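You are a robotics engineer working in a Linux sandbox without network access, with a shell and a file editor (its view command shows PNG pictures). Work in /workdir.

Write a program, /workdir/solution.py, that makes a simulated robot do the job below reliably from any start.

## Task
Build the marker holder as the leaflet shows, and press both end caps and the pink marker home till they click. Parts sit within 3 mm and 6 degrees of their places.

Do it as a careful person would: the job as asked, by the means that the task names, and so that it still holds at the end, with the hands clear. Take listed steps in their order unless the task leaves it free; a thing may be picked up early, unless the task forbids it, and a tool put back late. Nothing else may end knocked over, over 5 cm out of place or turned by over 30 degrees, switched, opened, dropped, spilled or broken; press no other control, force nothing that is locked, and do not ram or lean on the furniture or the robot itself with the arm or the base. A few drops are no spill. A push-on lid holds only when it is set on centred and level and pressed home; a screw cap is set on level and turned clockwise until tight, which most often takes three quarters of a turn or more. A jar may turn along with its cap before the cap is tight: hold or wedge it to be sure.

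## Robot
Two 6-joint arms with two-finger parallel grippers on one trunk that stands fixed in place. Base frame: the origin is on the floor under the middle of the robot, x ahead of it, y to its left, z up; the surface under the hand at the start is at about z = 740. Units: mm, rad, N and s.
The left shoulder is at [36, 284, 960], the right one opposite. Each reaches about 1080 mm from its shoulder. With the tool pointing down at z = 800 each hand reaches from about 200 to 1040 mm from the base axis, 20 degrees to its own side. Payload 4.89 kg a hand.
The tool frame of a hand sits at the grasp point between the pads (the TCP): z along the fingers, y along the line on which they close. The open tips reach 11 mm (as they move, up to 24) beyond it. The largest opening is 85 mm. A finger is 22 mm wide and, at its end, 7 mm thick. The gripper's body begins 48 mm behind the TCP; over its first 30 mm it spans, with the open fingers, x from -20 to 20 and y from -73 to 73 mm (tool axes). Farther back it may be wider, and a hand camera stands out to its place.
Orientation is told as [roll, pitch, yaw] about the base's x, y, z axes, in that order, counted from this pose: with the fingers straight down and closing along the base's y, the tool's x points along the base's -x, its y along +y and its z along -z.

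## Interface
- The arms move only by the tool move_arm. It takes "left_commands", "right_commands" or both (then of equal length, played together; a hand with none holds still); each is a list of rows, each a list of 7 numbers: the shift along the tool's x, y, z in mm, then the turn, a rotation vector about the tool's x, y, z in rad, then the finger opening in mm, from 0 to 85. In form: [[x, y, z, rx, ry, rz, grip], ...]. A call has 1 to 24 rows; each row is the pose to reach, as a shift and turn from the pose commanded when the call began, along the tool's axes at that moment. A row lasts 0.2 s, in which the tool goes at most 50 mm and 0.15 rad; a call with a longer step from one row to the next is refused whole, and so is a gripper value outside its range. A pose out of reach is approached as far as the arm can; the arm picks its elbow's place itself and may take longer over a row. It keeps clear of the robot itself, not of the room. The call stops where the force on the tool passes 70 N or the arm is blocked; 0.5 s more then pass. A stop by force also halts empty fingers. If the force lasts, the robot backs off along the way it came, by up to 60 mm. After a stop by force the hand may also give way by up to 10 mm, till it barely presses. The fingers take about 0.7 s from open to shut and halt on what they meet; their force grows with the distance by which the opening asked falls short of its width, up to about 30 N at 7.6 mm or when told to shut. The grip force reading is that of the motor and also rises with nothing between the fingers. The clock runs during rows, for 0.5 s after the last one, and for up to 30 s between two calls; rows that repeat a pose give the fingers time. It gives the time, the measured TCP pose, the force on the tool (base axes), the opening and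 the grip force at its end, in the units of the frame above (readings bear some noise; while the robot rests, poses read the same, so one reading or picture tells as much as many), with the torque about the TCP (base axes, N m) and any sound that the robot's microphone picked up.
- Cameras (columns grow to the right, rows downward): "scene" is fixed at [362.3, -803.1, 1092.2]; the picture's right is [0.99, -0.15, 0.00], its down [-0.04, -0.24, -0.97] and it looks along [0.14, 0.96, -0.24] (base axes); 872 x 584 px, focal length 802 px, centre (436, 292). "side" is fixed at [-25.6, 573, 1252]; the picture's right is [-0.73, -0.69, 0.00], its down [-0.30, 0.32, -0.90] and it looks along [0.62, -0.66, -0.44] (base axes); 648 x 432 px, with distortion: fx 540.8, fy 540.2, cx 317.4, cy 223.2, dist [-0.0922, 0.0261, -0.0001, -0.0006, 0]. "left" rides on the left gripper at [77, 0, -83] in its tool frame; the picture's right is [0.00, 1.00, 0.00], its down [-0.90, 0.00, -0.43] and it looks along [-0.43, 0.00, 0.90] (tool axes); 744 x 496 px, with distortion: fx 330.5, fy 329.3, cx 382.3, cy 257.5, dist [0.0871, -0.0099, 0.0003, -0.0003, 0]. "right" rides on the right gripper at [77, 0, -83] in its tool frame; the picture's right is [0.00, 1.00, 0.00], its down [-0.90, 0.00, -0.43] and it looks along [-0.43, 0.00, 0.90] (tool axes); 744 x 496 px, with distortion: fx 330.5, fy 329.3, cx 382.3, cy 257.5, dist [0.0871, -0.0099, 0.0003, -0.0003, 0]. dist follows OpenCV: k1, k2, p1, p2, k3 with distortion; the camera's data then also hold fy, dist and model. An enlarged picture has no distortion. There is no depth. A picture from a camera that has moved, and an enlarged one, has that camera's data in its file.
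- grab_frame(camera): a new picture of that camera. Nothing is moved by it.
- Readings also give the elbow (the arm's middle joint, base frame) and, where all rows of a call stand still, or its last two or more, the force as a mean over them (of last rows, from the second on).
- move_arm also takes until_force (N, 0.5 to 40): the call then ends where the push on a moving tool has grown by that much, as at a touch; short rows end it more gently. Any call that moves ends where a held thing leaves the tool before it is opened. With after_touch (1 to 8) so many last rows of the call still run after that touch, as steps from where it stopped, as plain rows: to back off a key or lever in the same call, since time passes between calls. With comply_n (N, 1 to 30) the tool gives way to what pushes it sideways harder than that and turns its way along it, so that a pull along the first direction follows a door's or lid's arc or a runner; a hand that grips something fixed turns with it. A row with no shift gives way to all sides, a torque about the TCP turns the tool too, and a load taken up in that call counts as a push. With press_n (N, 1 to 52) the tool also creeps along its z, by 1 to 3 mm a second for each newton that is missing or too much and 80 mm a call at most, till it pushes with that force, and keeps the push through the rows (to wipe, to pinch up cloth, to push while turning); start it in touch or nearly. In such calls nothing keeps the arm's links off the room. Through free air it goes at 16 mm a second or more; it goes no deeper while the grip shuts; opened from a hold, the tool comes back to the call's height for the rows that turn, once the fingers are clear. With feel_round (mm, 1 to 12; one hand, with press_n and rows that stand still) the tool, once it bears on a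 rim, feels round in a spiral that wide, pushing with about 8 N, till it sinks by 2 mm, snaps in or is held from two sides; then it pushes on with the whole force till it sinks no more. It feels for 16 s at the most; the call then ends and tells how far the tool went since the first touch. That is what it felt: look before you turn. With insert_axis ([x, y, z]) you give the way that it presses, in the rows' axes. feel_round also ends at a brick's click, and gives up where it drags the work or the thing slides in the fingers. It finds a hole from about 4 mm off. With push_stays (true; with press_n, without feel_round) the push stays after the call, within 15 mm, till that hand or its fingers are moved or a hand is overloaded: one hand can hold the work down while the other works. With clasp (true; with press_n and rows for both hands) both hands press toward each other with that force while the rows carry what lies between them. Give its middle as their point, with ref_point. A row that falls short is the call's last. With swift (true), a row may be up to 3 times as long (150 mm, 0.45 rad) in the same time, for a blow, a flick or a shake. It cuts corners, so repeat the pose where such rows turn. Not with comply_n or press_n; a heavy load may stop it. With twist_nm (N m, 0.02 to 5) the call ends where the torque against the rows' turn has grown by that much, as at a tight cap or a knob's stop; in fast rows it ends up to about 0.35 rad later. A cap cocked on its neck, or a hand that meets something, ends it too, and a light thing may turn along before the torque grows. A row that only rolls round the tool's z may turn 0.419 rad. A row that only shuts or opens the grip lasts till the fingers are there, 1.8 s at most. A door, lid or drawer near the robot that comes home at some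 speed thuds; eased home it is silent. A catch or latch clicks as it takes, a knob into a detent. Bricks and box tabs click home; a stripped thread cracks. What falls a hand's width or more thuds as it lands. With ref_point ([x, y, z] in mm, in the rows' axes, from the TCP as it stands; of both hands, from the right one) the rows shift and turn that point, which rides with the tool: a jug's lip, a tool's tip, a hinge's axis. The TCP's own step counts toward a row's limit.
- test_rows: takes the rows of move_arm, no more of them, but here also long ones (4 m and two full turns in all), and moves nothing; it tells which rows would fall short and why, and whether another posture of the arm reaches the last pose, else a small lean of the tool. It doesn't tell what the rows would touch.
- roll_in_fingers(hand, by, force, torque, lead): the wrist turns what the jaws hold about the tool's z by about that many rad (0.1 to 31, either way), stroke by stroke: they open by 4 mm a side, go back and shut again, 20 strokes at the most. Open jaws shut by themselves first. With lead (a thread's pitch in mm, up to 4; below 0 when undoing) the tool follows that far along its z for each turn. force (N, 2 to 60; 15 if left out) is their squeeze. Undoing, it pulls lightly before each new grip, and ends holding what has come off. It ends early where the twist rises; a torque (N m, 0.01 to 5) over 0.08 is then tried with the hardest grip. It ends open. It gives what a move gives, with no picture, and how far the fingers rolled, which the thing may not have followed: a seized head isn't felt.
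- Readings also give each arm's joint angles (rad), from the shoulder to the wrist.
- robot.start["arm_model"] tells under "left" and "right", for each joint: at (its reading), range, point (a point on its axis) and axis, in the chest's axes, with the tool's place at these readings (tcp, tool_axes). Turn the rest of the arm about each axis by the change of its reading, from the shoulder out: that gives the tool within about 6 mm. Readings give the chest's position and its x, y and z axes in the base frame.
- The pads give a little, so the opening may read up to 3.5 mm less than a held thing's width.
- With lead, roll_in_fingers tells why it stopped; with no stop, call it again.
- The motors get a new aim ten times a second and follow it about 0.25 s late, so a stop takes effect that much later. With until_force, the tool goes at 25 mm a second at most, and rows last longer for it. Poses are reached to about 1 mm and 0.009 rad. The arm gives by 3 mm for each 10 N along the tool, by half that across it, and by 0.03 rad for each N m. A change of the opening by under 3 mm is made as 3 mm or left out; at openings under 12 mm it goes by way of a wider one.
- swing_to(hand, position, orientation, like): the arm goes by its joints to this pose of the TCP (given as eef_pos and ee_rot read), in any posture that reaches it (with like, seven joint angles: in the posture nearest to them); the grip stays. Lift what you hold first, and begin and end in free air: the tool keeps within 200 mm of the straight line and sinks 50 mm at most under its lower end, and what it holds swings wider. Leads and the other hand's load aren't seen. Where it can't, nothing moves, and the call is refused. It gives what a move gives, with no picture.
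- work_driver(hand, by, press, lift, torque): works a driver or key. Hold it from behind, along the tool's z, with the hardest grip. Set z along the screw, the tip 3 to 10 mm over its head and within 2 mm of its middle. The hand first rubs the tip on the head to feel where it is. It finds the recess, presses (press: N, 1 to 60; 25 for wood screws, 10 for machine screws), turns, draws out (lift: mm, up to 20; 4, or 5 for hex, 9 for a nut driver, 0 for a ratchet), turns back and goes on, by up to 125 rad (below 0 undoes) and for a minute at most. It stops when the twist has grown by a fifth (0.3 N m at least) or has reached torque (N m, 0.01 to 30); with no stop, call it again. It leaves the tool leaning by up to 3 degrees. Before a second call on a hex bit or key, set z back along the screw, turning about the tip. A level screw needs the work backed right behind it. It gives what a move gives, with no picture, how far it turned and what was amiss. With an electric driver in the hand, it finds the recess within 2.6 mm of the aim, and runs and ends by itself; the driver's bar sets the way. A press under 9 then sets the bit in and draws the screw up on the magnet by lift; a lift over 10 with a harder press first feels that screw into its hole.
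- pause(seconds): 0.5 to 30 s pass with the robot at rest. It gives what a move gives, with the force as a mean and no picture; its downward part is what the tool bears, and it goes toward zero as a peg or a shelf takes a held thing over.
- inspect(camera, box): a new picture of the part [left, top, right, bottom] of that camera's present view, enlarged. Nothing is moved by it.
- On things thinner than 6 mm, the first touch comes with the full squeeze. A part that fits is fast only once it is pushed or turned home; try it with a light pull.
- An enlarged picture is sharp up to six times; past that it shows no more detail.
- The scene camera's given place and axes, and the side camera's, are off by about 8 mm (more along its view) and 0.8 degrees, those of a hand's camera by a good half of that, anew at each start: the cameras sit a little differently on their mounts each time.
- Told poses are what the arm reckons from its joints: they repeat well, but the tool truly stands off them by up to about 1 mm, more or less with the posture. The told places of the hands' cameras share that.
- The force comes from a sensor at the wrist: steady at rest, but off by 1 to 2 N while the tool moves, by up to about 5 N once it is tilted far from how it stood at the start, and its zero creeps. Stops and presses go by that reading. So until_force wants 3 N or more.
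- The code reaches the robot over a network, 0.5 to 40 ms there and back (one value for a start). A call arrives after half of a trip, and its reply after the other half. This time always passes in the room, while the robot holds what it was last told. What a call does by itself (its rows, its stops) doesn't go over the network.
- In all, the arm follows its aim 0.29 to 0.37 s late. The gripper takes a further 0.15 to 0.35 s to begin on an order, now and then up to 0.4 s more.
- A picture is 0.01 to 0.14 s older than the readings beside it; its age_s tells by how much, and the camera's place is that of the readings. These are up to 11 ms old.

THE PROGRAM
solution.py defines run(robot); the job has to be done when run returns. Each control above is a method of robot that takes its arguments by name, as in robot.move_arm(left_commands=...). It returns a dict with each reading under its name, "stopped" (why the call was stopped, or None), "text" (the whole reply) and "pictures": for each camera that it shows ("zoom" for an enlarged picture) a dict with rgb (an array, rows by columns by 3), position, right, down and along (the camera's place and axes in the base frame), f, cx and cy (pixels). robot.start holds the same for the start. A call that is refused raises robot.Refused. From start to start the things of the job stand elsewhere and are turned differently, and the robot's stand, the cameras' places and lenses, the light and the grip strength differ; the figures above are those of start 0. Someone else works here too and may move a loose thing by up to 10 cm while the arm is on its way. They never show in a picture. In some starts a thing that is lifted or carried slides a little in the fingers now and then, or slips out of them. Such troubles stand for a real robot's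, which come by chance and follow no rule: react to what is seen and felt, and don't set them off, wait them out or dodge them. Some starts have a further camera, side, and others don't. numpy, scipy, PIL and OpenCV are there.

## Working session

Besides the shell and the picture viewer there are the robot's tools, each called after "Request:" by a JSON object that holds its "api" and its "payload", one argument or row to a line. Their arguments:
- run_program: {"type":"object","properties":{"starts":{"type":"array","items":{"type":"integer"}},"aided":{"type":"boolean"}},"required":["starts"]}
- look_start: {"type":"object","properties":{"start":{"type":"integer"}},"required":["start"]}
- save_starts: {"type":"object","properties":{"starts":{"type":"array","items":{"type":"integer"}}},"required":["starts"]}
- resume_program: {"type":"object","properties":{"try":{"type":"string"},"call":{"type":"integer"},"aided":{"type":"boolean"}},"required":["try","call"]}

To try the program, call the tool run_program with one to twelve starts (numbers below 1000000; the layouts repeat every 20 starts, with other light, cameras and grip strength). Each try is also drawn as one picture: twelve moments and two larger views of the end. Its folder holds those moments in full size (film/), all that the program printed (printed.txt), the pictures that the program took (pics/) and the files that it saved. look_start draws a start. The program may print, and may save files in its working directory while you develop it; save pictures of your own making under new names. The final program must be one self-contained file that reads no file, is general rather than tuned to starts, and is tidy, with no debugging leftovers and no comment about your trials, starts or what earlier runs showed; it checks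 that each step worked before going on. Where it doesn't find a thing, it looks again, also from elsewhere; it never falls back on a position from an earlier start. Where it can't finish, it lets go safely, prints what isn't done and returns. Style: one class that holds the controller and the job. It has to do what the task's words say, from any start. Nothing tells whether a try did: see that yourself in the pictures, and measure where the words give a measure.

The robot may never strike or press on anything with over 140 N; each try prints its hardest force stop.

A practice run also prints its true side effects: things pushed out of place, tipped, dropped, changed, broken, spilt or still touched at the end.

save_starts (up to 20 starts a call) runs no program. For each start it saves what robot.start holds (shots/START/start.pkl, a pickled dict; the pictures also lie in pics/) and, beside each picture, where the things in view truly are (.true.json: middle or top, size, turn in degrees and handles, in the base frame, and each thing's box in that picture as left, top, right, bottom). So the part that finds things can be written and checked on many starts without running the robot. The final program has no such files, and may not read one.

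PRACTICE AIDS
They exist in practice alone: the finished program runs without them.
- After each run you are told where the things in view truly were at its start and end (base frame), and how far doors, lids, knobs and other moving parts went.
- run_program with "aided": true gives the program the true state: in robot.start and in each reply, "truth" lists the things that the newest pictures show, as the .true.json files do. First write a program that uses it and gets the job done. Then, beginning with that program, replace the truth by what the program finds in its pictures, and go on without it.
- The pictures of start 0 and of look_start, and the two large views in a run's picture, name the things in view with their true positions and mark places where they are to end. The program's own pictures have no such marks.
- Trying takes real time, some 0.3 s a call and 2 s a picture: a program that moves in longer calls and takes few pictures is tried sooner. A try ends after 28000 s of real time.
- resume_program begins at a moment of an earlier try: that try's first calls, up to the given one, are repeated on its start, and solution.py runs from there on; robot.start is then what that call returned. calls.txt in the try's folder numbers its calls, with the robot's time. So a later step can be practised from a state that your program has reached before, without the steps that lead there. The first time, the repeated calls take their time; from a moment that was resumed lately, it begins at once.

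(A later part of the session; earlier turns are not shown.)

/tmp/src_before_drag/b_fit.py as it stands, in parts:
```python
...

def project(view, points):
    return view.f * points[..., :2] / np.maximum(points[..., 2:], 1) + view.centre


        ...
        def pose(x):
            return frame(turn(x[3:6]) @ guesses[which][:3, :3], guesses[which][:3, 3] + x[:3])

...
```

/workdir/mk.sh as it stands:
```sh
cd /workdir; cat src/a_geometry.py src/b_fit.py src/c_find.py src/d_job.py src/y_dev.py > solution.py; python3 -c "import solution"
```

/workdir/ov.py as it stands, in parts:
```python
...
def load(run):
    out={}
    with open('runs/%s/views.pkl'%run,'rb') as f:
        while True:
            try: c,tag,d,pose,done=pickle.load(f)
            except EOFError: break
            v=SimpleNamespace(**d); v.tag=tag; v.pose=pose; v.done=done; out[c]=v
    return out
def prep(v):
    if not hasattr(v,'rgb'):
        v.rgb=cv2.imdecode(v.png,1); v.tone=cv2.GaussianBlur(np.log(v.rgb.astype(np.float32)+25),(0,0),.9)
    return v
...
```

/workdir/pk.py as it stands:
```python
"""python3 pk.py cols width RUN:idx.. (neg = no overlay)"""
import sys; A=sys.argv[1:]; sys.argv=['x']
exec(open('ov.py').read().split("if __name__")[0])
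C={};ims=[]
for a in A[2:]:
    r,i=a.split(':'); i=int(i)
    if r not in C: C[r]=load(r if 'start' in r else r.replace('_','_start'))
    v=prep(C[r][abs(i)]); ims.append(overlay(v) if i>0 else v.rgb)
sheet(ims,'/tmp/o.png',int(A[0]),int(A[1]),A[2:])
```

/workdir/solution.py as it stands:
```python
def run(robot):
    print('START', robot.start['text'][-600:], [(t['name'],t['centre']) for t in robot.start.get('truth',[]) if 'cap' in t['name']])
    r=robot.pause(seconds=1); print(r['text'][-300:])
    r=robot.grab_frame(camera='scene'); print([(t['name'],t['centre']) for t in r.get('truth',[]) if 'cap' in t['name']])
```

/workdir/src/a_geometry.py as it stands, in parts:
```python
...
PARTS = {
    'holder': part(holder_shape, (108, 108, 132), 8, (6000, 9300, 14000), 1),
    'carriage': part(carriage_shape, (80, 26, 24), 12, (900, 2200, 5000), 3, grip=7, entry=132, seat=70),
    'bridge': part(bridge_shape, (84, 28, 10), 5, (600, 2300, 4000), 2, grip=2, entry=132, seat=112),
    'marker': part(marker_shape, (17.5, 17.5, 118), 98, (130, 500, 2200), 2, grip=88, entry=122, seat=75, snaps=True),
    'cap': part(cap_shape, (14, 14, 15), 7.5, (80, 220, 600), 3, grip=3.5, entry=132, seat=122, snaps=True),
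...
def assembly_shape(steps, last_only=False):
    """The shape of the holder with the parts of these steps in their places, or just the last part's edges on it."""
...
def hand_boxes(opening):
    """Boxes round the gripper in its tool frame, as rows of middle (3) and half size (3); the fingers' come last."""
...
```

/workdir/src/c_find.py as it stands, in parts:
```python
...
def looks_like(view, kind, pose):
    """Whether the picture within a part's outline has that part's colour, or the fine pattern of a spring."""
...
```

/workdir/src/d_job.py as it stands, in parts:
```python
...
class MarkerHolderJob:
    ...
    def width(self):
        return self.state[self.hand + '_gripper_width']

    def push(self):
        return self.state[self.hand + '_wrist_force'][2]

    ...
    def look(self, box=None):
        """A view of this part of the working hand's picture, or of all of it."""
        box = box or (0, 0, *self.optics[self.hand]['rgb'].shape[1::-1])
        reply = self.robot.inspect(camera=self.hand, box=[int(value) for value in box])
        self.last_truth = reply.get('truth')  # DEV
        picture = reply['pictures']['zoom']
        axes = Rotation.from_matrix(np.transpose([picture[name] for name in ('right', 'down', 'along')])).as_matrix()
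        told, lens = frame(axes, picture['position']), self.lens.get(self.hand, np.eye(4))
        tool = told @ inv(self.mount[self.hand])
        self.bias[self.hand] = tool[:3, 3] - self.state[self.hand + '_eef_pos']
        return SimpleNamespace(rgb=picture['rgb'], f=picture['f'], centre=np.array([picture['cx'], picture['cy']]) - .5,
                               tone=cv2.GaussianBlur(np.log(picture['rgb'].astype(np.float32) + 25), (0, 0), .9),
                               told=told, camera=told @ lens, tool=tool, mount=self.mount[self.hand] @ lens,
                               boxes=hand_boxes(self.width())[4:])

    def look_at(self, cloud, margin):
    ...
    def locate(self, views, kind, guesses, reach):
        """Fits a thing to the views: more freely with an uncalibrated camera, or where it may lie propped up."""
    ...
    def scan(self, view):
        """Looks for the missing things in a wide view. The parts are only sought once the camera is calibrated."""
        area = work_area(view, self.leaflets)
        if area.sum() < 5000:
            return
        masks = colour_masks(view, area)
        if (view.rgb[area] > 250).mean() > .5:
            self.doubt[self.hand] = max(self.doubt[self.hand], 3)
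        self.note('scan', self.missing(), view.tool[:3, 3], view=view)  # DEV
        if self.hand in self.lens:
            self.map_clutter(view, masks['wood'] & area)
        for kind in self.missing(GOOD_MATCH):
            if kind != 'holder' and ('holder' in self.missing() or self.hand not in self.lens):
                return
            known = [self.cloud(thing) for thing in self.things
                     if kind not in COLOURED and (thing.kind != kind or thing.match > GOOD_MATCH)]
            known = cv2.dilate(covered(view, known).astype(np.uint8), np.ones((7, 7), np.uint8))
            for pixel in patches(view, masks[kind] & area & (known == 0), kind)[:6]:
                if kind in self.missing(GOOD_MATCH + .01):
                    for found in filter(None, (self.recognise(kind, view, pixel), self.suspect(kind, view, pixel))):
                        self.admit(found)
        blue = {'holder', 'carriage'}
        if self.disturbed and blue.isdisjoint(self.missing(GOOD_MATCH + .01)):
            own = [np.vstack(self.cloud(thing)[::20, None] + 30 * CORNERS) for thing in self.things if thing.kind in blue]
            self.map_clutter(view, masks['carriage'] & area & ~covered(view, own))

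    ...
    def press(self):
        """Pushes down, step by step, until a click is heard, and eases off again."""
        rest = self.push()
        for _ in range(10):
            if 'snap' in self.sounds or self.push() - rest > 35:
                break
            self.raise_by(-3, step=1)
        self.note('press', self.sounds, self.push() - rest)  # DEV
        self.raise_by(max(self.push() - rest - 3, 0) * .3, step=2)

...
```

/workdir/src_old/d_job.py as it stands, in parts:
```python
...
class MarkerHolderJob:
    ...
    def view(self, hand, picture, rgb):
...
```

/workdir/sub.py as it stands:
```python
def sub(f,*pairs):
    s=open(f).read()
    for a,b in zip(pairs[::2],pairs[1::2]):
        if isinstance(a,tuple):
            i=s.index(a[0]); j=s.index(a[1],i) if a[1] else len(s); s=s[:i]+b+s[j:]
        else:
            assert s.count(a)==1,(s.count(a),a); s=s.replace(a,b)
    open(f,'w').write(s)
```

```bash
cd /workdir && cp /tmp/keep.py solution.py; awk '$1>=180 && $1<=360' runs/027_start144/log.txt | grep -E "measure|plan|FAIL|scan|recognise" | cut -c1-130 | head -42; python3 pk.py 4 380 027_144:114 027_144:169 027_144:161 027_144:167 027_144:120 027_144:127 027_144:-110 027_144:-111
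```

```text
181 plan spring left 0.12 0.0 -0.52 7.01 
187 measure spring [817.58 223.03 740.01] [-0.74 0.16 0.] 0.34 #109
187 FAIL the spring is not where it was [857.41 106.74 925.45] 
193 scan ['spring'] [815.39 223.17 1049.11] #110
196 scan ['spring'] [730.61 170.52 1060.75] #112
196 recognise spring [822.06 436.98 746.2] up 0.0 [0.29 0.43] dark True TRUE-mine [-3. -231. 12.] tilt 0 #114
199 scan [] [529.87 169. 1059.] #115
203 scan [] [689.18 -134.77 1060.61] #117
206 scan [] [530.34 -170.52 1060.29] #119
206 recognise spring [1101.96 -283.04 746.16] up -0.0 [0.16 0.49] dark False TRUE-mine [-340. 388. 46.] tilt 0 #120
209 scan [] [329.66 169.34 1060.25] #121
209 recognise spring [208.06 71.2 746.2] up 0.0 [0.06 0.47] dark False TRUE-mine [535. 26. 46.] tilt 0 #127
215 scan [] [329.7 -169.65 1060.6] #128
226 FAIL the spring is not where it was [799.13 455.59 845.89] 
234 scan ['spring'] [818.49 454.99 1049.73] #138
237 scan ['spring'] [729.65 170.02 1058.93] #139
240 scan ['spring'] [530.79 169.78 1060.55] #141
243 scan ['spring'] [329.36 170.08 1060.64] #143
249 scan ['spring'] [688.98 -136.18 1057.4] #150
251 scan ['spring'] [530. -169.6 1060.46] #151
251 recognise spring [1091.29 -317.61 746.18] up 0.0 [0.15 0.52] dark False TRUE-mine [-337. 387. 46.] tilt 0 #152
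254 scan ['spring'] [330.52 -169.17 1059.57] #153
267 scan ['spring'] [690.77 134.45 1059.67] #160
267 recognise spring [820.97 223.59 749.02] up 1.0 [0.45 0.45 0.39 0.45] dark True TRUE-mine [-3. 0. -9.] tilt 0 #161
267 recognise spring [816.99 222.1 740.] up 1.0 [0.75 0.33] dark True TRUE-mine [1. 2. -0.] tilt 0 #162
280 FAIL the spring is not where it was [794.87 222.32 858.23] 
288 scan ['spring'] [813.96 221.23 1049.3] #166
288 recognise spring [816.88 224.56 739.99] up 1.0 [0.42 0.25] dark False TRUE-mine [1. -1. 0.] tilt 0 #167
291 scan ['spring'] [729.1 170.95 1060.1] #168
291 recognise spring [820.28 473.06 746.18] up 0.0 [0.28 0.58] dark True TRUE-mine [-2. -231. 12.] tilt 0 #169
297 FAIL the spring is not where it was [798.64 455.17 846.39] 
305 scan ['spring'] [817.17 454.49 1049.01] #173
308 scan ['spring'] [731.5 170.08 1060.37] #174
308 recognise spring [820.57 472.89 746.18] up 0.0 [0.27 0.56] dark True TRUE-mine [-3. -231. 12.] tilt 0 #175
313 FAIL the spring is not where it was [798.12 455.3 846.48] 
321 scan ['spring'] [817.9 454.61 1049.06] #179
324 scan ['spring'] [729.54 170.11 1059.51] #180
324 recognise spring [820.67 470.15 746.19] up -0.0 [0.31 0.58] dark True TRUE-mine [-3. -228. 12.] tilt 0 #181
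328 scan ['spring'] [529.98 170.9 1060.41] #183
331 scan ['spring'] [329.87 170.48 1061.23] #185
331 recognise spring [537.95 258.04 746.2] up 0.0 [0.25 0.29 0.27 0.41] dark False TRUE-mine [288. -50. 12.] tilt 0 #189
331 recognise spring [202.08 68.29 746.2] up 0.0 [0.11 0.47] dark False TRUE-mine [542. 30. 46.] tilt 0 #190
```

View /tmp/o.png

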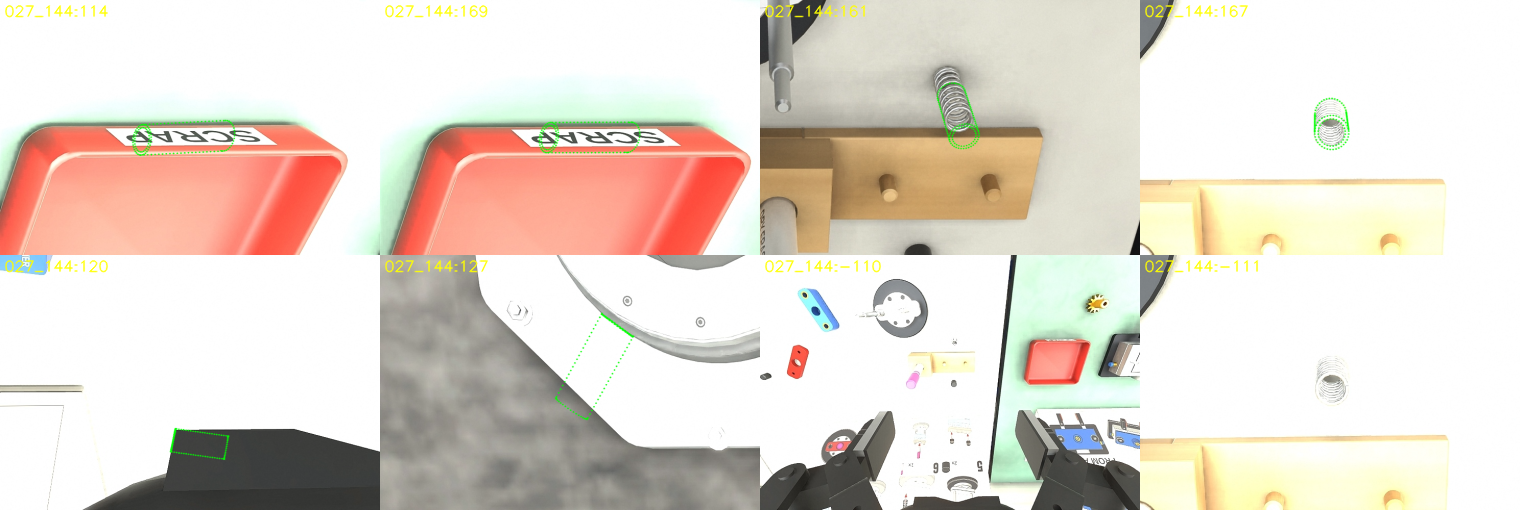

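```bash
cd /workdir && cat > /tmp/t4.py <<'E'
import sys; sys.argv=['x']
exec(open('ov.py').read().split("if __name__")[0]); exec(open('src/c_find.py').read())
for run in ['026_start144','027_start144']:
    V=load(run); n=0
    for c,v in V.items():
        if isinstance(v.tag[1],str) and v.tag[0] in('recognise','rejected','measure') and v.tag[1] in('spring','marker','holder','cap') and v.pose is not None:
            prep(v); sat=(v.rgb>250).mean()
            if sat<.3 or (run[:3]=='026' and c>165): continue
            base=v.tone.copy(); out=[]
            for g in (1,1+2*sat):
                v.tone=base*g; sh=assembly_shape(v.done) if v.tag[1]=='holder' else PARTS[v.tag[1]].shape
                m,P=locate([v],sh,[v.pose],3); out.append('%.2f%s'%(m,'+' if looks_like(v,v.tag[1],P) else '-'))
            x,y=v.pose[:2,3]; true=min(np.hypot(x-a,y-b) for a,b in((935,-99),(818,224),(868,148),(755,117),(921,221),(896,-225)))<8
            if true or float(out[1][:4])>.35 and out[1][4]=='+': print(run[:3],c,v.tag[0][:3],v.tag[1][:3],'T' if true else 'F','%.1f'%sat,*out,end=' | ')
E
python3 /tmp/t4.py
```

```text
026 9 rec hol T 0.7 0.43+ 0.49+ | 026 12 rec hol T 0.8 0.53+ 0.54+ | 026 15 mea hol T 0.8 0.51+ 0.53+ | 026 16 mea hol T 0.8 0.58+ 0.63+ | 026 17 mea hol T 0.8 0.67+ 0.71+ | 026 18 mea hol T 0.9 0.56+ 0.59+ | 026 19 mea hol T 0.8 0.55+ 0.59+ | 026 36 rec cap T 0.9 0.86+ 0.90+ | 026 40 rec spr F 0.8 0.36- 0.39+ | 026 44 rec mar F 0.8 0.43+ 0.44+ | 026 45 rec cap T 0.8 0.83+ 0.87+ | 026 50 rej mar T 0.9 0.41+ 0.51+ | 026 51 rec cap T 0.9 0.75+ 0.80+ | 026 52 rec cap T 0.9 0.86+ 0.90+ | 026 58 rec mar F 0.8 0.42+ 0.45+ | 026 59 rec cap T 0.9 0.84+ 0.90+ | 026 106 mea spr T 0.9 0.45+ 0.72+ | 026 107 mea spr T 0.8 0.55+ 0.70+ | 026 108 mea spr T 0.6 0.58+ 0.72+ | 026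 111 mea hol T 0.8 0.56+ 0.63+ | 026 113 mea hol T 0.7 0.55+ 0.62+ | 026 129 mea hol T 0.8 0.59+ 0.61+ | 026 131 mea hol T 0.8 0.60+ 0.62+ | 026 142 mea cap T 0.9 0.81- 0.88- | 026 143 mea cap T 0.9 0.85+ 0.94+ | 026 144 mea cap T 0.5 0.92+ 0.96+ | 026 147 mea hol T 0.7 0.82+ 0.84+ | 026 149 mea hol T 0.7 0.69+ 0.72+ | 026 161 rej mar T 0.7 0.58- 0.68- | 026 164 rec mar T 0.9 0.44+ 0.54+ | 027 9 rec hol T 0.7 0.42+ 0.48+ | 027 12 rec hol T 0.8 0.53+ 0.54+ | 027 15 mea hol T 0.8 0.50+ 0.52+ | 027 16 mea hol T 0.8 0.58+ 0.64+ | 027 17 mea hol T 0.8 0.66+ 0.69+ | 027 18 mea hol T 0.9 0.56+ 0.60+ | 027 19 mea hol T 0.8 0.55+ 0.58+ | 027 36 rec cap T 0.9 0.81+ 0.85+ | 027 41 rec cap T 0.8 0.82+ 0.88+ | 027 46 rec mar T 0.9 0.42+ 0.55+ | 027 47 rec cap T 0.8 0.76+ 0.81+ | 027 48 rec cap T 0.9 0.87+ 0.91+ | 027 51 rec spr F 0.9 0.50+ 0.62+ | 027 55 rec mar T 0.8 0.52+ 0.61+ | 027 56 rec cap T 0.9 0.74+ 0.81+ | 027 109 mea spr T 0.9 0.44+ 0.70+ | 027 111 rej spr T 0.9 0.34- 0.57+ | 027 114 rec spr F 0.6 0.45+ 0.43+ | 027 118 rej spr F 0.9 0.33+ 0.37+ | 027 164 rej spr T 0.8 0.62+ 0.71+ | 027 167 rec spr T 0.9 0.40- 0.74+ | 027 169 rec spr F 0.6 0.57+ 0.44+ | 027 175 rec spr F 0.6 0.56+ 0.59+ | 027 181 rec spr F 0.6 0.62+ 0.45+ | 027 241 mea cap T 0.9 0.85+ 0.91+ | 027 242 mea cap T 0.9 0.86+ 0.94+ | 027 243 mea cap T 0.5 0.92+ 0.97+ | 027 246 mea hol T 0.7 0.81- 0.83- | 027 248 mea hol T 0.7 0.67+ 0.71+ | 
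```

```bash
cd /workdir && python3 - <<'E'
from sub import sub
sub('src/d_job.py',
'''        return SimpleNamespace(rgb=picture['rgb'], f=picture['f'], centre=np.array([picture['cx'], picture['cy']]) - .5,
                               tone=cv2.GaussianBlur(np.log(picture['rgb'].astype(np.float32) + 25), (0, 0), .9),
                               told=told, camera=told @ lens, tool=tool, mount=self.mount[self.hand] @ lens,
                               boxes=hand_boxes(self.width())[4:])
''','''        return SimpleNamespace(rgb=picture['rgb'], tone=tone_of(picture['rgb']), f=picture['f'],
                               centre=np.array([picture['cx'], picture['cy']]) - .5, told=told, camera=told @ lens,
                               tool=tool, mount=self.mount[self.hand] @ lens, boxes=hand_boxes(self.width())[4:])
''',
"(view.rgb[area] > 250).mean() > .5","glare(view.rgb[area]) > .5",
'''        """Pushes down, step by step, until a click is heard, and eases off again."""
''','''        """Pushes down, step by step, until a click has been heard and the push is firm, and eases off again."""
''',
"if 'snap' in self.sounds or self.push() - rest > 35:","if self.push() - rest > (8 if 'snap' in self.sounds else 35):")
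sub('src/b_fit.py','''def project(view, points):''','''def glare(rgb):
    return float((rgb > 250).mean())


def tone_of(rgb):
    """The picture's log brightness; stretched where it is overexposed, since its edges are faint then."""
    return cv2.GaussianBlur(np.log(rgb.astype(np.float32) + 25), (0, 0), .9) * (1 + 2 * glare(rgb))


def project(view, points):''')
E
sed -i 's/v.tone=cv2.GaussianBlur(np.log(v.rgb.astype(np.float32)+25),(0,0),.9)/v.tone=tone_of(v.rgb)/' ov.py; sh mk.sh; cat sm.py | head -30
```

```text
"""python3 sm.py PREFIX : compact summary of the runs' logs"""
import sys,glob,re
for d in sorted(glob.glob('runs/%s_*'%sys.argv[1]),key=lambda d:int(d.split('start')[1])):
    try: L=open(d+'/log.txt').read().splitlines()
    except FileNotFoundError: print(d,'no log'); continue
    def last(l): return [float(x) for x in re.findall(r'\[([^\]]*)\]',l)[-1].split()]
    meas=[float(l.split()[-2]) for l in L if ' measure ' in l]
    sits=[last(l)[0] for l in L if ' sits ' in l]
    print('==',d[5:],L[-1][:40],'| hands',''.join(l.split()[3][0] for l in L if ' plan ' in l),'| low measure',sorted(meas)[:3],'| sits',sits)
    for l in L:
        if re.search(r'FAIL|truth|rearrange|put down| lower -?\d',l) or (' press ' in l and 'snap' not in l): print('   ',l[:200])
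        elif ' recognise ' in l:
            m=re.search(r'TRUE-mine \[([^\]]*)\]',l); best=max(float(x) for x in re.findall(r'\[([^\]]*)\]',l)[1].split())
            good=m and max(abs(float(x)) for x in m.group(1).split())<9
            if 'TRUE' in l and (best<.6 if good else best>=.42): print('   ',l[:170])
```

Request:
{"api": "run_program", "payload": {
  "starts": [205,207,208,209,210,211]
}}

```text
start 205: the program ran to its end; ended at 349 s after 347 calls; force stops 0; side effects: none; picture: runs/029_start205/film.png
truly, at the start (base frame, mm): holder base middle [368.0, -216.0, 806.0], turned 39.0 degrees; coil spring middle [320.0, 180.0, 758.0], turned 171.0 degrees; coil spring middle [475.0, 38.0, 758.0], turned -68.0 degrees; blue carriage middle [471.0, 110.0, 752.0], turned -13.0 degrees; red bridge middle [342.0, 22.0, 745.0], turned 63.0 degrees; end cap middle [351.0, -67.0, 747.0], turned -156.0 degrees; end cap middle [473.0, -261.0, 747.0], turned -21.0 degrees; pink marker middle [408.0, 188.0, 808.0], turned -95.0 degrees; holder leaflet middle [695.0, 99.0, 873.0], turned -93.0 degrees; mailer leaflet middle [747.0, -530.0, 873.0], turned -90.0 degrees; sensor amplifier middle [498.0, -335.0, 748.0], turned -10.0 degrees; brown mailer left lid wing middle [493.0, -436.0, 741.0], turned to 0.0 degrees (shut 90.0, open 0.0); brown mailer tuck flap middle [564.0, -530.0, 741.0], turned to -0.0 degrees (shut 90.0, open 0.0); brown mailer lid middle [493.0, -530.0, 741.0], turned to -0.0 degrees (shut 90.0, open 0.0); brown mailer left back ear middle [417.0, -432.0, 741.0], turned to 0.0 degrees (shut 90.0, open 0.0); peg board middle [412.0, 237.0, 757.0], turned -95.0 degrees
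truly, at the end (base frame, mm): holder base middle [368.0, -216.0, 806.0], turned 39.0 degrees; coil spring middle [345.0, -235.0, 792.0], turned -175.0 degrees; coil spring middle [392.0, -198.0, 792.0], turned -72.0 degrees; blue carriage middle [369.0, -216.0, 822.0], turned 39.0 degrees; red bridge middle [368.0, -216.0, 857.0], turned 39.0 degrees; end cap middle [345.0, -235.0, 870.0], turned -156.0 degrees; end cap middle [392.0, -198.0, 870.0], turned -36.0 degrees; pink marker middle [369.0, -216.0, 874.0], turned -95.0 degrees; brown mailer middle [344.0, -530.0, 741.0], turned -90.0 degrees; brown mailer back wall middle [419.0, -530.0, 741.0], turned to -0.0 degrees (shut 90.0, open 0.0); scrap tray middle [468.0, 500.0, 754.0], turned -90.0 degrees; brown mailer left back ear middle [417.0, -432.0, 741.0], turned to 0.0 degrees (shut 90.0, open 0.0); brown mailer left outer wall middle [344.0, -420.0, 741.0], turned to -0.0 degrees (shut 90.0, open 0.0); brown mailer front wall middle [269.0, -530.0, 741.0], turned to 0.0 degrees (shut 90.0, open 0.0); brown mailer lid middle [493.0, -530.0, 741.0], turned to -0.0 degrees (shut 90.0, open 0.0); brown mailer right back ear middle [417.0, -628.0, 741.0], turned to 0.0 degrees (shut 90.0, open 0.0)
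truly, parts that move: brown mailer left lid wing turns from 90 (shut) to 0 (open) degrees: 0 at the start, 0 to 0 on the way, 0 at the end; brown mailer tuck flap turns from 90 (shut) to 0 (open) degrees: -0 at the start, -0 to -0 on the way, -0 at the end; brown mailer lid turns from 90 (shut) to 0 (open) degrees: -0 at the start, -0 to -0 on the way, -0 at the end; brown mailer left back ear turns from 90 (shut) to 0 (open) degrees: 0 at the start, 0 to 0 on the way, 0 at the end; brown mailer back wall turns from 90 (shut) to 0 (open) degrees: -0 at the start, -0 to -0 on the way, -0 at the end; brown mailer left outer wall turns from 90 (shut) to 0 (open) degrees: -0 at the start, -0 to -0 on the way, -0 at the end; brown mailer front wall turns from 90 (shut) to 0 (open) degrees: 0 at the start, 0 to 0 on the way, 0 at the end; brown mailer right back ear turns from 90 (shut) to 0 (open) degrees: 0 at the start, 0 to 0 on the way, 0 at the end
The marker holder is built.

start 207: the program ran to its end; ended at 343 s after 343 calls; force stops 0; side effects: none; picture: runs/029_start207/film.png
truly, at the start (base frame, mm): holder base middle [431.0, -119.0, 806.0], turned -124.0 degrees; coil spring middle [643.0, 3.0, 758.0], turned -147.0 degrees; coil spring middle [394.0, 227.0, 758.0], turned -36.0 degrees; blue carriage middle [480.0, 20.0, 752.0], turned -24.0 degrees; red bridge middle [476.0, -258.0, 745.0], turned -70.0 degrees; end cap middle [534.0, -91.0, 747.0], turned -56.0 degrees; end cap middle [661.0, -146.0, 747.0], turned 71.0 degrees; pink marker middle [583.0, 135.0, 808.0], turned -116.0 degrees; peg board middle [604.0, 179.0, 757.0], turned -116.0 degrees; sensor amplifier middle [598.0, -435.0, 748.0], turned -10.0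 degrees; brown mailer left inner wall middle [444.0, -458.0, 741.0], turned to -0.0 degrees (shut 90.0, open 0.0); brown mailer left wall top middle [444.0, -489.0, 741.0], turned to -0.0 degrees (shut 90.0, open 0.0); brown mailer left back ear middle [517.0, -532.0, 741.0], turned to 0.0 degrees (shut 90.0, open 0.0); brown mailer left lid wing middle [593.0, -536.0, 741.0], turned to 0.0 degrees (shut 90.0, open 0.0); brown mailer left outer wall middle [444.0, -520.0, 741.0], turned to -0.0 degrees (shut 90.0, open 0.0); scrap tray middle [568.0, 400.0, 754.0], turned -90.0 degrees
truly, at the end (base frame, mm): holder base middle [431.0, -119.0, 806.0], turned -124.0 degrees; coil spring middle [448.0, -95.0, 792.0], turned -125.0 degrees; coil spring middle [415.0, -144.0, 792.0], turned -21.0 degrees; blue carriage middle [431.0, -119.0, 822.0], turned 56.0 degrees; red bridge middle [431.0, -119.0, 857.0], turned 56.0 degrees; end cap middle [448.0, -94.0, 870.0], turned -28.0 degrees; end cap middle [415.0, -144.0, 870.0], turned 71.0 degrees; pink marker middle [431.0, -119.0, 874.0], turned -116.0 degrees; brown mailer left front ear middle [371.0, -532.0, 741.0], turned to -0.0 degrees (shut 90.0, open 0.0); pinion middle [448.0, 460.0, 755.0], turned -90.0 degrees; brown mailer left outer wall middle [444.0, -520.0, 741.0], turned to -0.0 degrees (shut 90.0, open 0.0); brown mailer left wall top middle [444.0, -489.0, 741.0], turned to -0.0 degrees (shut 90.0, open 0.0); brown mailer left inner wall middle [444.0, -458.0, 741.0], turned to -0.0 degrees (shut 90.0, open 0.0); brown mailer front wall middle [370.0, -630.0, 741.0], turned to 0.0 degrees (shut 90.0, open 0.0); brown mailer middle [444.0, -630.0, 741.0], turned -90.0 degrees; brown mailer left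 back ear middle [517.0, -532.0, 741.0], turned to 0.0 degrees (shut 90.0, open 0.0)
truly, parts that move: brown mailer left inner wall turns from 90 (shut) to 0 (open) degrees: -0 at the start, -0 to -0 on the way, -0 at the end; brown mailer left wall top turns from 90 (shut) to 0 (open) degrees: -0 at the start, -0 to -0 on the way, -0 at the end; brown mailer left back ear turns from 90 (shut) to 0 (open) degrees: 0 at the start, 0 to 0 on the way, 0 at the end; brown mailer left lid wing turns from 90 (shut) to 0 (open) degrees: 0 at the start, 0 to 0 on the way, 0 at the end; brown mailer left outer wall turns from 90 (shut) to 0 (open) degrees: -0 at the start, -0 to -0 on the way, -0 at the end; brown mailer left front ear turns from 90 (shut) to 0 (open) degrees: -0 at the start, -0 to -0 on the way, -0 at the end; brown mailer front wall turns from 90 (shut) to 0 (open) degrees: 0 at the start, 0 to 0 on the way, 0 at the end; brown mailer back wall turns from 90 (shut) to 0 (open) degrees: -0 at the start, -0 to -0 on the way, -0 at the end
The marker holder is built.

start 208: the program ran to its end; ended at 391 s after 364 calls; force stops 0; side effects: none; picture: runs/029_start208/film.png
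truly, at the start (base frame, mm): holder base middle [540.0, -129.0, 806.0], turned -72.0 degrees; coil spring middle [489.0, 4.0, 758.0], turned -119.0 degrees; coil spring middle [392.0, 216.0, 758.0], turned -8.0 degrees; blue carriage middle [291.0, 153.0, 752.0], turned 85.0 degrees; red bridge middle [373.0, -79.0, 745.0], turned 52.0 degrees; end cap middle [458.0, -33.0, 747.0], turned 48.0 degrees; end cap middle [367.0, -311.0, 747.0], turned 154.0 degrees; pink marker middle [573.0, 86.0, 808.0], turned -100.0 degrees; peg board middle [582.0, 134.0, 757.0], turned -100.0 degrees; sensor amplifier middle [548.0, -435.0, 748.0], turned -10.0 degrees; mailer leaflet middle [797.0, -630.0, 873.0], turned -90.0 degrees; holder leaflet middle [764.0, 38.0, 873.0], turned -99.0 degrees; brown mailer left lid wing middle [543.0, -536.0, 741.0], turned to 0.0 degrees (shut 90.0, open 0.0); brown mailer tuck flap middle [614.0, -630.0, 741.0], turned to -0.0 degrees (shut 90.0, open 0.0); scrap tray middle [518.0, 400.0, 754.0], turned -90.0 degrees; brown mailer left back ear middle [467.0, -532.0, 741.0], turned to 0.0 degrees (shut 90.0, open 0.0)
truly, at the end (base frame, mm): holder base middle [540.0, -129.0, 806.0], turned -72.0 degrees; coil spring middle [549.0, -158.0, 792.0], turned -142.0 degrees; coil spring middle [531.0, -100.0, 792.0], turned -26.0 degrees; blue carriage middle [540.0, -129.0, 822.0], turned -72.0 degrees; red bridge middle [540.0, -129.0, 857.0], turned -72.0 degrees; end cap middle [549.0, -158.0, 870.0], turned 48.0 degrees; end cap middle [530.0, -101.0, 870.0], turned 153.0 degrees; pink marker middle [540.0, -129.0, 874.0], turned -101.0 degrees; pinion middle [398.0, 460.0, 755.0], turned -90.0 degrees; brown mailer left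 outer wall middle [394.0, -520.0, 741.0], turned to -0.0 degrees (shut 90.0, open 0.0); brown mailer left wall top middle [394.0, -489.0, 741.0], turned to -0.0 degrees (shut 90.0, open 0.0); brown mailer left front ear middle [321.0, -532.0, 741.0], turned to -0.0 degrees (shut 90.0, open 0.0); brown mailer left inner wall middle [394.0, -458.0, 741.0], turned to -0.0 degrees (shut 90.0, open 0.0); brown mailer left back ear middle [467.0, -532.0, 741.0], turned to 0.0 degrees (shut 90.0, open 0.0); gripper body middle [487.0, 600.0, 770.0], turned -90.0 degrees; brown mailer middle [394.0, -630.0, 741.0], turned -90.0 degrees
truly, parts that move: brown mailer left lid wing turns from 90 (shut) to 0 (open) degrees: 0 at the start, 0 to 0 on the way, 0 at the end; brown mailer tuck flap turns from 90 (shut) to 0 (open) degrees: -0 at the start, -0 to -0 on the way, -0 at the end; brown mailer left back ear turns from 90 (shut) to 0 (open) degrees: 0 at the start, 0 to 0 on the way, 0 at the end; brown mailer left outer wall turns from 90 (shut) to 0 (open) degrees: -0 at the start, -0 to -0 on the way, -0 at the end; brown mailer left front ear turns from 90 (shut) to 0 (open) degrees: -0 at the start, -0 to -0 on the way, -0 at the end; brown mailer left inner wall turns from 90 (shut) to 0 (open) degrees: -0 at the start, -0 to -0 on the way, -0 at the end; brown mailer front wall turns from 90 (shut) to 0 (open) degrees: 0 at the start, 0 to 0 on the way, 0 at the end; brown mailer back wall turns from 90 (shut) to 0 (open) degrees: -0 at the start, -0 to -0 on the way, -0 at the end
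The marker holder is built.

start 209: the program ran to its end; ended at 369 s after 361 calls; force stops 0; side effects: none; picture: runs/029_start209/film.png
truly, at the start (base frame, mm): holder base middle [482.0, 91.0, 806.0], turned 95.0 degrees; coil spring middle [364.0, 289.0, 758.0], turned -124.0 degrees; coil spring middle [470.0, 193.0, 758.0], turned -166.0 degrees; blue carriage middle [324.0, 220.0, 752.0], turned 157.0 degrees; red bridge middle [332.0, -168.0, 745.0], turned -119.0 degrees; end cap middle [296.0, 135.0, 747.0], turned -178.0 degrees; end cap middle [258.0, 3.0, 747.0], turned -107.0 degrees; pink marker middle [502.0, 256.0, 808.0], turned -76.0 degrees; holder leaflet middle [720.0, 40.0, 873.0], turned -108.0 degrees; peg board middle [490.0, 304.0, 757.0], turned -76.0 degrees; sensor amplifier middle [498.0, -285.0, 748.0], turned -10.0 degrees; scrap tray middle [468.0, 550.0, 754.0], turned -90.0 degrees; mailer leaflet middle [747.0, -480.0, 873.0], turned -90.0 degrees; brown mailer left lid wing middle [493.0, -386.0, 741.0], turned to 0.0 degrees (shut 90.0, open 0.0); pinion middle [348.0, 610.0, 755.0], turned -90.0 degrees; brown mailer tuck flap middle [564.0, -480.0, 741.0], turned to -0.0 degrees (shut 90.0, open 0.0)
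truly, at the end (base frame, mm): holder base middle [482.0, 91.0, 806.0], turned 95.0 degrees; coil spring middle [479.0, 121.0, 792.0], turned -155.0 degrees; coil spring middle [484.0, 61.0, 792.0], turned -134.0 degrees; blue carriage middle [482.0, 91.0, 822.0], turned 95.0 degrees; red bridge middle [482.0, 90.0, 857.0], turned 95.0 degrees; end cap middle [485.0, 61.0, 870.0], turned -180.0 degrees; end cap middle [479.0, 120.0, 870.0], turned -108.0 degrees; pink marker middle [482.0, 91.0, 874.0], turned -78.0 degrees; brown mailer middle [344.0, -480.0, 741.0], turned -90.0 degrees; pinion middle [348.0, 610.0, 755.0], turned -90.0 degrees; brown mailer back wall middle [419.0, -480.0, 741.0], turned to -0.0 degrees (shut 90.0, open 0.0); scrap tray middle [468.0, 550.0, 754.0], turned -90.0 degrees; brown mailer right back ear middle [417.0, -578.0, 741.0], turned to 0.0 degrees (shut 90.0, open 0.0); brown mailer right outer wall middle [344.0, -590.0, 741.0], turned to -0.0 degrees (shut 90.0, open 0.0); brown mailer right wall top middle [344.0, -621.0, 741.0], turned to -0.0 degrees (shut 90.0, open 0.0); brown mailer front wall middle [270.0, -480.0, 741.0], turned to 0.0 degrees (shut 90.0, open 0.0)
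truly, parts that move: brown mailer left lid wing turns from 90 (shut) to 0 (open) degrees: 0 at the start, 0 to 0 on the way, 0 at the end; brown mailer tuck flap turns from 90 (shut) to 0 (open) degrees: -0 at the start, -0 to -0 on the way, -0 at the end; brown mailer back wall turns from 90 (shut) to 0 (open) degrees: -0 at the start, -0 to -0 on the way, -0 at the end; brown mailer right back ear turns from 90 (shut) to 0 (open) degrees: 0 at the start, 0 to 0 on the way, 0 at the end; brown mailer right outer wall turns from 90 (shut) to 0 (open) degrees: -0 at the start, -0 to -0 on the way, -0 at the end; brown mailer front wall turns from 90 (shut) to 0 (open) degrees: 0 at the start, 0 to 0 on the way, 0 at the end; brown mailer lid turns from 90 (shut) to 0 (open) degrees: -0 at the start, -0 to -0 on the way, -0 at the end; brown mailer right lid wing turns from 90 (shut) to 0 (open) degrees: 0 at the start, 0 to 0 on the way, 0 at the end
The marker holder is built.

start 210: the program ran to its end; ended at 534 s after 557 calls; force stops 1, the hardest at 70 N; side effects: none; picture: runs/029_start210/film.png
truly, at the start (base frame, mm): holder base middle [395.0, -7.0, 806.0], turned -5.0 degrees; coil spring middle [497.0, 147.0, 758.0], turned 104.0 degrees; coil spring middle [482.0, 72.0, 758.0], turned 89.0 degrees; blue carriage middle [573.0, 94.0, 752.0], turned -111.0 degrees; red bridge middle [419.0, -194.0, 745.0], turned 177.0 degrees; end cap middle [528.0, -30.0, 747.0], turned 59.0 degrees; end cap middle [598.0, -161.0, 747.0], turned 65.0 degrees; pink marker middle [515.0, 220.0, 808.0], turned -90.0 degrees; peg board middle [515.0, 269.0, 757.0], turned -90.0 degrees; sensor amplifier middle [598.0, -335.0, 748.0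], turned -10.0 degrees; brown mailer left lid wing middle [593.0, -436.0, 741.0], turned to 0.0 degrees (shut 90.0, open 0.0); brown mailer left back ear middle [517.0, -432.0, 741.0], turned to 0.0 degrees (shut 90.0, open 0.0); holder leaflet middle [819.0, -21.0, 873.0], turned -93.0 degrees; brown mailer left inner wall middle [444.0, -358.0, 741.0], turned to -0.0 degrees (shut 90.0, open 0.0); brown mailer left wall top middle [444.0, -389.0, 741.0], turned to -0.0 degrees (shut 90.0, open 0.0); brown mailer left outer wall middle [444.0, -420.0, 741.0], turned to -0.0 degrees (shut 90.0, open 0.0)
truly, at the end (base frame, mm): holder base middle [422.0, -104.0, 806.0], turned -6.0 degrees; coil spring middle [453.0, -107.0, 792.0], turned 76.0 degrees; coil spring middle [393.0, -101.0, 792.0], turned -34.0 degrees; blue carriage middle [423.0, -103.0, 822.0], turned 174.0 degrees; red bridge middle [423.0, -103.0, 857.0], turned 174.0 degrees; end cap middle [452.0, -107.0, 870.0], turned 60.0 degrees; end cap middle [392.0, -100.0, 870.0], turned 66.0 degrees; pink marker middle [423.0, -103.0, 874.0], turned -90.0 degrees; pinion middle [448.0, 560.0, 755.0], turned -90.0 degrees; brown mailer front wall middle [370.0, -530.0, 741.0], turned to 0.0 degrees (shut 90.0, open 0.0); brown mailer middle [444.0, -530.0, 741.0], turned -90.0 degrees; brown mailer left front ear middle [371.0, -432.0, 741.0], turned to -0.0 degrees (shut 90.0, open 0.0); brown mailer right front ear middle [371.0, -628.0, 741.0], turned to -0.0 degrees (shut 90.0, open 0.0); brown mailer left outer wall middle [444.0, -420.0, 741.0], turned to -0.0 degrees (shut 90.0, open 0.0); brown mailer right outer wall middle [444.0, -640.0, 741.0], turned to -0.0 degrees (shut 90.0, open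 0.0); brown mailer back wall middle [519.0, -530.0, 741.0], turned to -0.0 degrees (shut 90.0, open 0.0)
truly, parts that move: brown mailer left lid wing turns from 90 (shut) to 0 (open) degrees: 0 at the start, 0 to 0 on the way, 0 at the end; brown mailer left back ear turns from 90 (shut) to 0 (open) degrees: 0 at the start, 0 to 0 on the way, 0 at the end; brown mailer left inner wall turns from 90 (shut) to 0 (open) degrees: -0 at the start, -0 to -0 on the way, -0 at the end; brown mailer left wall top turns from 90 (shut) to 0 (open) degrees: -0 at the start, -0 to -0 on the way, -0 at the end; brown mailer left outer wall turns from 90 (shut) to 0 (open) degrees: -0 at the start, -0 to -0 on the way, -0 at the end; brown mailer front wall turns from 90 (shut) to 0 (open) degrees: 0 at the start, 0 to 0 on the way, 0 at the end; brown mailer left front ear turns from 90 (shut) to 0 (open) degrees: -0 at the start, -0 to -0 on the way, -0 at the end; brown mailer right front ear turns from 90 (shut) to 0 (open) degrees: -0 at the start, -0 to -0 on the way, -0 at the end
The marker holder is built.

start 211: the program ran to its end; ended at 399 s after 390 calls; force stops 0; side effects: none; picture: runs/029_start211/film.png
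truly, at the start (base frame, mm): holder base middle [310.0, 30.0, 806.0], turned 128.0 degrees; coil spring middle [282.0, 138.0, 758.0], turned -10.0 degrees; coil spring middle [296.0, 185.0, 758.0], turned -88.0 degrees; blue carriage middle [625.0, 271.0, 752.0], turned -29.0 degrees; red bridge middle [446.0, -164.0, 745.0], turned -53.0 degrees; end cap middle [490.0, -50.0, 747.0], turned 92.0 degrees; end cap middle [355.0, -151.0, 747.0], turned 15.0 degrees; pink marker middle [471.0, 155.0, 808.0], turned -84.0 degrees; peg board middle [466.0, 204.0, 757.0], turned -84.0 degrees; mailer leaflet middle [747.0, -580.0, 873.0], turned -90.0 degrees; sensor amplifier middle [498.0, -385.0, 748.0], turned -10.0 degrees; scrap tray middle [468.0, 450.0, 754.0], turned -90.0 degrees; holder leaflet middle [726.0, -28.0, 873.0], turned -81.0 degrees; brown mailer left lid wing middle [493.0, -486.0, 741.0], turned to 0.0 degrees (shut 90.0, open 0.0); brown mailer tuck flap middle [564.0, -580.0, 741.0], turned to -0.0 degrees (shut 90.0, open 0.0); brown mailer left back ear middle [417.0, -482.0, 741.0], turned to 0.0 degrees (shut 90.0, open 0.0)
truly, at the end (base frame, mm): holder base middle [310.0, 30.0, 806.0], turned 128.0 degrees; coil spring middle [329.0, 7.0, 792.0], turned -72.0 degrees; coil spring middle [292.0, 54.0, 792.0], turned -101.0 degrees; blue carriage middle [310.0, 30.0, 822.0], turned -52.0 degrees; red bridge middle [310.0, 30.0, 857.0], turned -52.0 degrees; end cap middle [291.0, 54.0, 870.0], turned 91.0 degrees; end cap middle [328.0, 6.0, 870.0], turned 13.0 degrees; pink marker middle [310.0, 30.0, 874.0], turned -78.0 degrees; pinion middle [348.0, 510.0, 755.0], turned -90.0 degrees; brown mailer left back ear middle [417.0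, -482.0, 741.0], turned to 0.0 degrees (shut 90.0, open 0.0); brown mailer left outer wall middle [344.0, -470.0, 741.0], turned to -0.0 degrees (shut 90.0, open 0.0); brown mailer middle [344.0, -580.0, 741.0], turned -90.0 degrees; brown mailer back wall middle [419.0, -580.0, 741.0], turned to -0.0 degrees (shut 90.0, open 0.0); brown mailer left wall top middle [344.0, -439.0, 741.0], turned to -0.0 degrees (shut 90.0, open 0.0); scrap tray middle [468.0, 450.0, 754.0], turned -90.0 degrees; gripper body middle [437.0, 650.0, 770.0], turned -90.0 degrees
truly, parts that move: brown mailer left lid wing turns from 90 (shut) to 0 (open) degrees: 0 at the start, 0 to 0 on the way, 0 at the end; brown mailer tuck flap turns from 90 (shut) to 0 (open) degrees: -0 at the start, -0 to -0 on the way, -0 at the end; brown mailer left back ear turns from 90 (shut) to 0 (open) degrees: 0 at the start, 0 to 0 on the way, 0 at the end; brown mailer left outer wall turns from 90 (shut) to 0 (open) degrees: -0 at the start, -0 to -0 on the way, -0 at the end; brown mailer back wall turns from 90 (shut) to 0 (open) degrees: -0 at the start, -0 to -0 on the way, -0 at the end; brown mailer left wall top turns from 90 (shut) to 0 (open) degrees: -0 at the start, -0 to -0 on the way, -0 at the end; brown mailer left front ear turns from 90 (shut) to 0 (open) degrees: -0 at the start, -0 to -0 on the way, -0 at the end; brown mailer left inner wall turns from 90 (shut) to 0 (open) degrees: -0 at the start, -0 to -0 on the way, -0 at the end
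The marker holder is built.
```

```bash
cd /workdir && cat > s.sh <<'E'
python3 sm.py $1 | awk '/^==/{n=0} n++<'${2:-14} | sed 's/has slipped out of the fingers/SLIP/; s/is not where it was/GONE/; s/base \[[^|]*|//' | cut -c1-190
E
sh s.sh 029; n=$(grep -n "stopped" runs/029_start210/log.txt | grep -v "as much as was asked" | head -1 | cut -d: -f1); sed -n "$((n-14)),$((n+16))p" runs/029_start210/log.txt | cut -c1-170
```

```text
== 029_start205 349 END 7 []  | hands lllllrr | low measure [0.61, 0.66, 0.66] | sits [0.81, 0.83, 0.95, 1.0, 0.9, 0.89, 0.87]
== 029_start207 343 END 7 []  | hands lllllll | low measure [0.46, 0.51, 0.52] | sits [0.76, 0.89, 0.95, 0.99, 0.88, 0.9, 0.87]
== 029_start208 391 END 7 []  | hands lllllrr | low measure [0.47, 0.55, 0.56] | sits [0.92, 0.88, 0.92, 0.97, 0.87, 0.83, 0.82]
== 029_start209 369 END 7 []  | hands llllllll | low measure [0.63, 0.68, 0.69] | sits [0.76, 0.85, 0.97, 0.97, 0.87, 0.89, 0.85]
    305 FAIL the marker SLIP [501.94 255.94 900.92] 
== 029_start210 534 END 7 []  | hands llrrrrrrr | low measure [0.01, 0.44, 0.52] | sits [0.04, 0.86, 0.91, 0.97, 1.0, 0.89, 0.92, 0.84]
    75 FAIL the spring SLIP [482.71 71. 826.06] 
    112 FAIL the holder GONE [471.18 -10.78 942.63] 
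    122 FAIL the spring SLIP [479.34 -91.05 1048.29] 
    203 lower 0 46.65 [-2.7, 2.1, 1.5] 
    222 rearrange spring left 0.85 -0.91 0.66 2.86 
    248 put down spring [441.13 80.15 740.07] [-0. 0. 1.] [0.51 0.13 1.16] 
    435 lower 0 122.98 [-1.6, -0.7, -0.8] 
== 029_start211 399 END 7 []  | hands llllrrrr | low measure [0.0, 0.55, 0.61] | sits [0.89, 0.94, 0.96, 0.99, 0.92, 0.91, 0.85]
    198 FAIL the bridge GONE [446.73 -164.91 809.45] 
58 recognise bridge [420.65 -195.94 739.99] up 1.0 [0.87] dark True  #22
58 recognise marker [516.55 219.54 748.97] up 1.0 [0.75 0.53] dark True  #23
58 rejected cap [495.18 463.17 740.] up 1.0 [0.] dark False  #24
58 recognise spring [499.08 146.15 740.02] up 1.0 [0.79] dark True  #25
58 recognise spring [482.54 70.82 740.] up 1.0 [0.78] dark True  #26
63 scan ['cap'] [330.97 -170.04 1060.12] #27
63 recognise bridge [419.93 -195.37 739.98] up 1.0 [0.98] dark True  #28
63 recognise cap [528.87 -30.68 739.98] up 1.0 [0.78] dark True  #29
63 recognise cap [599.25 -161.73 739.98] up 1.0 [0.8] dark True  #30
63 plan spring left 0 0.0 0.0 0.0 
67 measure spring [483.1 70.66 740.01] [0.56 -0.17 0.] 0.79 #31
69 measure spring [483.14 70.27 740.05] [0.05 -0.38 0.05] 0.64 #32
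72 measure spring [483.06 70.49 739.98] [-0.09 0.21 -0.08] 0.65 #33
74 in hand spring [-0. 0.09 -1.38] [0.01 -0.01 0.] [0.81] 12.9  #34
75  stopped stopped in row 5 (left hand): the held thing left the tool; the commanded pose is now the [482.71 71. 826.06] 
75 FAIL the spring has slipped out of the fingers [482.71 71. 826.06] 
84 scan ['carriage', 'marker', 'cap', 'spring'] [480.72 70.37 1048.95] #35
84 recognise carriage [574.27 92.55 740.03] up 1.0 [0.99 0.19 0.99] dark True  #36
84 recognise marker [516.3 219.57 748.95] up 1.0 [0.72 0.21 0.54 0.22] dark True  #37
84 recognise cap [529.26 -30.88 740.] up 1.0 [0.92 0.33 0.71] dark True  #38
84 rejected spring [484.26 -326.74 755.21] up 0.0 [0.02 0.3 0.02 0.25] dark False  #39
84 recognise spring [524.45 197.12 755.2] up -0.0 [0.11 0.38 0.1 0.38] dark False  #40
84 recognise spring [483.74 70.45 739.99] up 1.0 [0.63 0.32] dark True  #41
84 recognise spring [498.79 146.32 740.] up 1.0 [0.62 0.39] dark True  #42
96 first spring #43
98 recognise spring [483.08 71.1 739.88] up 1.0 [0.61 0.36] dark True  #44
98 patch None  #45
98 plan spring left 0 0.0 0.0 0.7 
101 measure spring [483.35 70.67 739.87] [0.28 -0.43 -0.01] 0.78 #46
103 measure spring [483.35 70.3 739.91] [-0.01 -0.37 0.03] 0.59 #47
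106 measure spring [483.19 70.29 739.84] [-0.16 -0.01 -0.07] 0.63 #48
```

```bash
cd /workdir && awk '$1>=107 && $1<=225' runs/029_start210/log.txt | grep -v -E "rejected|first" | sed 's/; the commanded.*the//' | cut -c1-170; awk '$2>=108 && $2<=130' runs/029_start210/calls.txt | grep -v test_rows | tr '\n' ';' | cut -c1-700
```

```text
108 in hand spring [-0. 0. -1.42] [-0.01 0.02 -0.] [0.85] 12.3  #49
112 in hand spring [0. 0.08 0.38] [0. 0.01 0.] [0.88] 12.3  #50
112 measure holder [401.12 -0.89 739.85] [4.77 7.48 -0.] 0.01 #51
112 FAIL the holder is not where it was [471.18 -10.78 942.63] 
119 scan ['holder'] [392.94 -8.65 1048.59] #52
119 recognise holder [422.9 -105.1 739.91] up 1.0 [0.88] dark True  #53
122  stopped stopped in row 4 (left hand): the held thing left the tool [479.34 -91.05 1048.29] 
122 FAIL the spring has slipped out of the fingers [479.34 -91.05 1048.29] 
129 measure holder [423. -104.79 739.96] [0.09 0.32 0.05] 0.85 #54
129 sits spring [-0.01 -0.02 -0.22] [0.04] #55
132 scan ['bridge', 'cap', 'spring'] [476.56 -90.8 1049.6] #56
132 recognise bridge [420.08 -195.46 740.06] up 1.0 [0.99 0.27] dark True  #57
132 recognise cap [599.53 -161.75 739.99] up 1.0 [0.74 0.34 0.67] dark True  #58
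132 recognise cap [529.13 -30.66 740.] up 1.0 [0.85 0.3 0.65] dark True  #59
132 recognise spring [574.29 151.67 746.18] up -0.0 [0.38 0.57] dark True  #60
144 measure holder [426.09 -102.25 739.03] [3.1 2.53 -0.93] 0.61 #61
148 measure holder [424.99 -105.34 738.42] [-1.11 -3.09 -0.61] 0.76 #62
152 measure holder [425.51 -102.28 737.21] [0.53 3.07 -1.21] 0.78 #63
156 measure holder [423.13 -100.23 739.01] [-2.38 2.04 1.8] 0.76 #64
161 measure holder [426.4 -102.31 738.55] [3.27 -2.07 -0.46] 0.71 #65
161 calibrate right [422.74 -103.25 739.84 -0.11] [-0.16 0.21 -1.84] [7.92 -0.16 -10.16] 0.16 [0.85 0.9 0.91 0.93 0.9] 
167 recognise spring [498.08 147.61 739.99] up 1.0 [0.7 0.41] dark True  #67
167 patch None  #68
167 plan spring right 0 0.52 0.0 0.25 
171 measure spring [497.76 147.7 740.] [-0.32 0.1 0.01] 0.79 #69
173 measure spring [497.73 147.85 739.97] [-0.03 0.15 -0.03] 0.65 #70
176 measure spring [497.83 147.76 739.95] [0.1 -0.08 -0.02] 0.62 #71
178 in hand spring [-0. -0.18 -1.23] [0.02 -0.06 -0.] [0.76] 12.3  #72
183 in hand spring [0. -0.07 -0.83] [0. 0.03 -0.] [0.84] 12.3  #73
183 measure holder [422.46 -103.44 739.82] [-0.28 -0.19 -0.02] 0.92 #74
185 in hand spring [0. 0.02 -0.08] [0.02 0.03 0.] [0.86] 12.3  #75
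187 lined up [0.01 -0.38 0.55] 434.06 
191  stopped stopped in row 18 (right hand): the force on the tool changed by as much as was asked; the [453.49 -106.44 896.83] 
191 lower None 113.65 [-0.8, 0.1, 0.1] 
203 lower 0 46.65 [-2.7, 2.1, 1.5] 
209 measure holder [423.06 -103.35 739.92] [0.61 0.09 0.1] 0.83 #76
209 sits spring [0.05 -0.03 0.51] [0.86] #77
214 recognise spring [597.29 179.46 746.19] up 0.0 [0.17 0.46] dark True  #79
214 patch None  #80
222 rearrange spring left 0.85 -0.91 0.66 2.86 
130 109.5 s move_arm;134 112.3 s move_arm;135 112.3 s inspect;136 112.3 s inspect;137 115.1 s pause;138 116.1 s move_arm;142 118.6 s move_arm;143 118.6 s inspect;144 118.7 s inspect;148 121.5 s move_arm;149 124.0 s pause;150 125.7 s move_arm;151 126.7 s move_arm;154 129.2 s move_arm;155 129.2 s inspect;156 129.4 s inspect;
```

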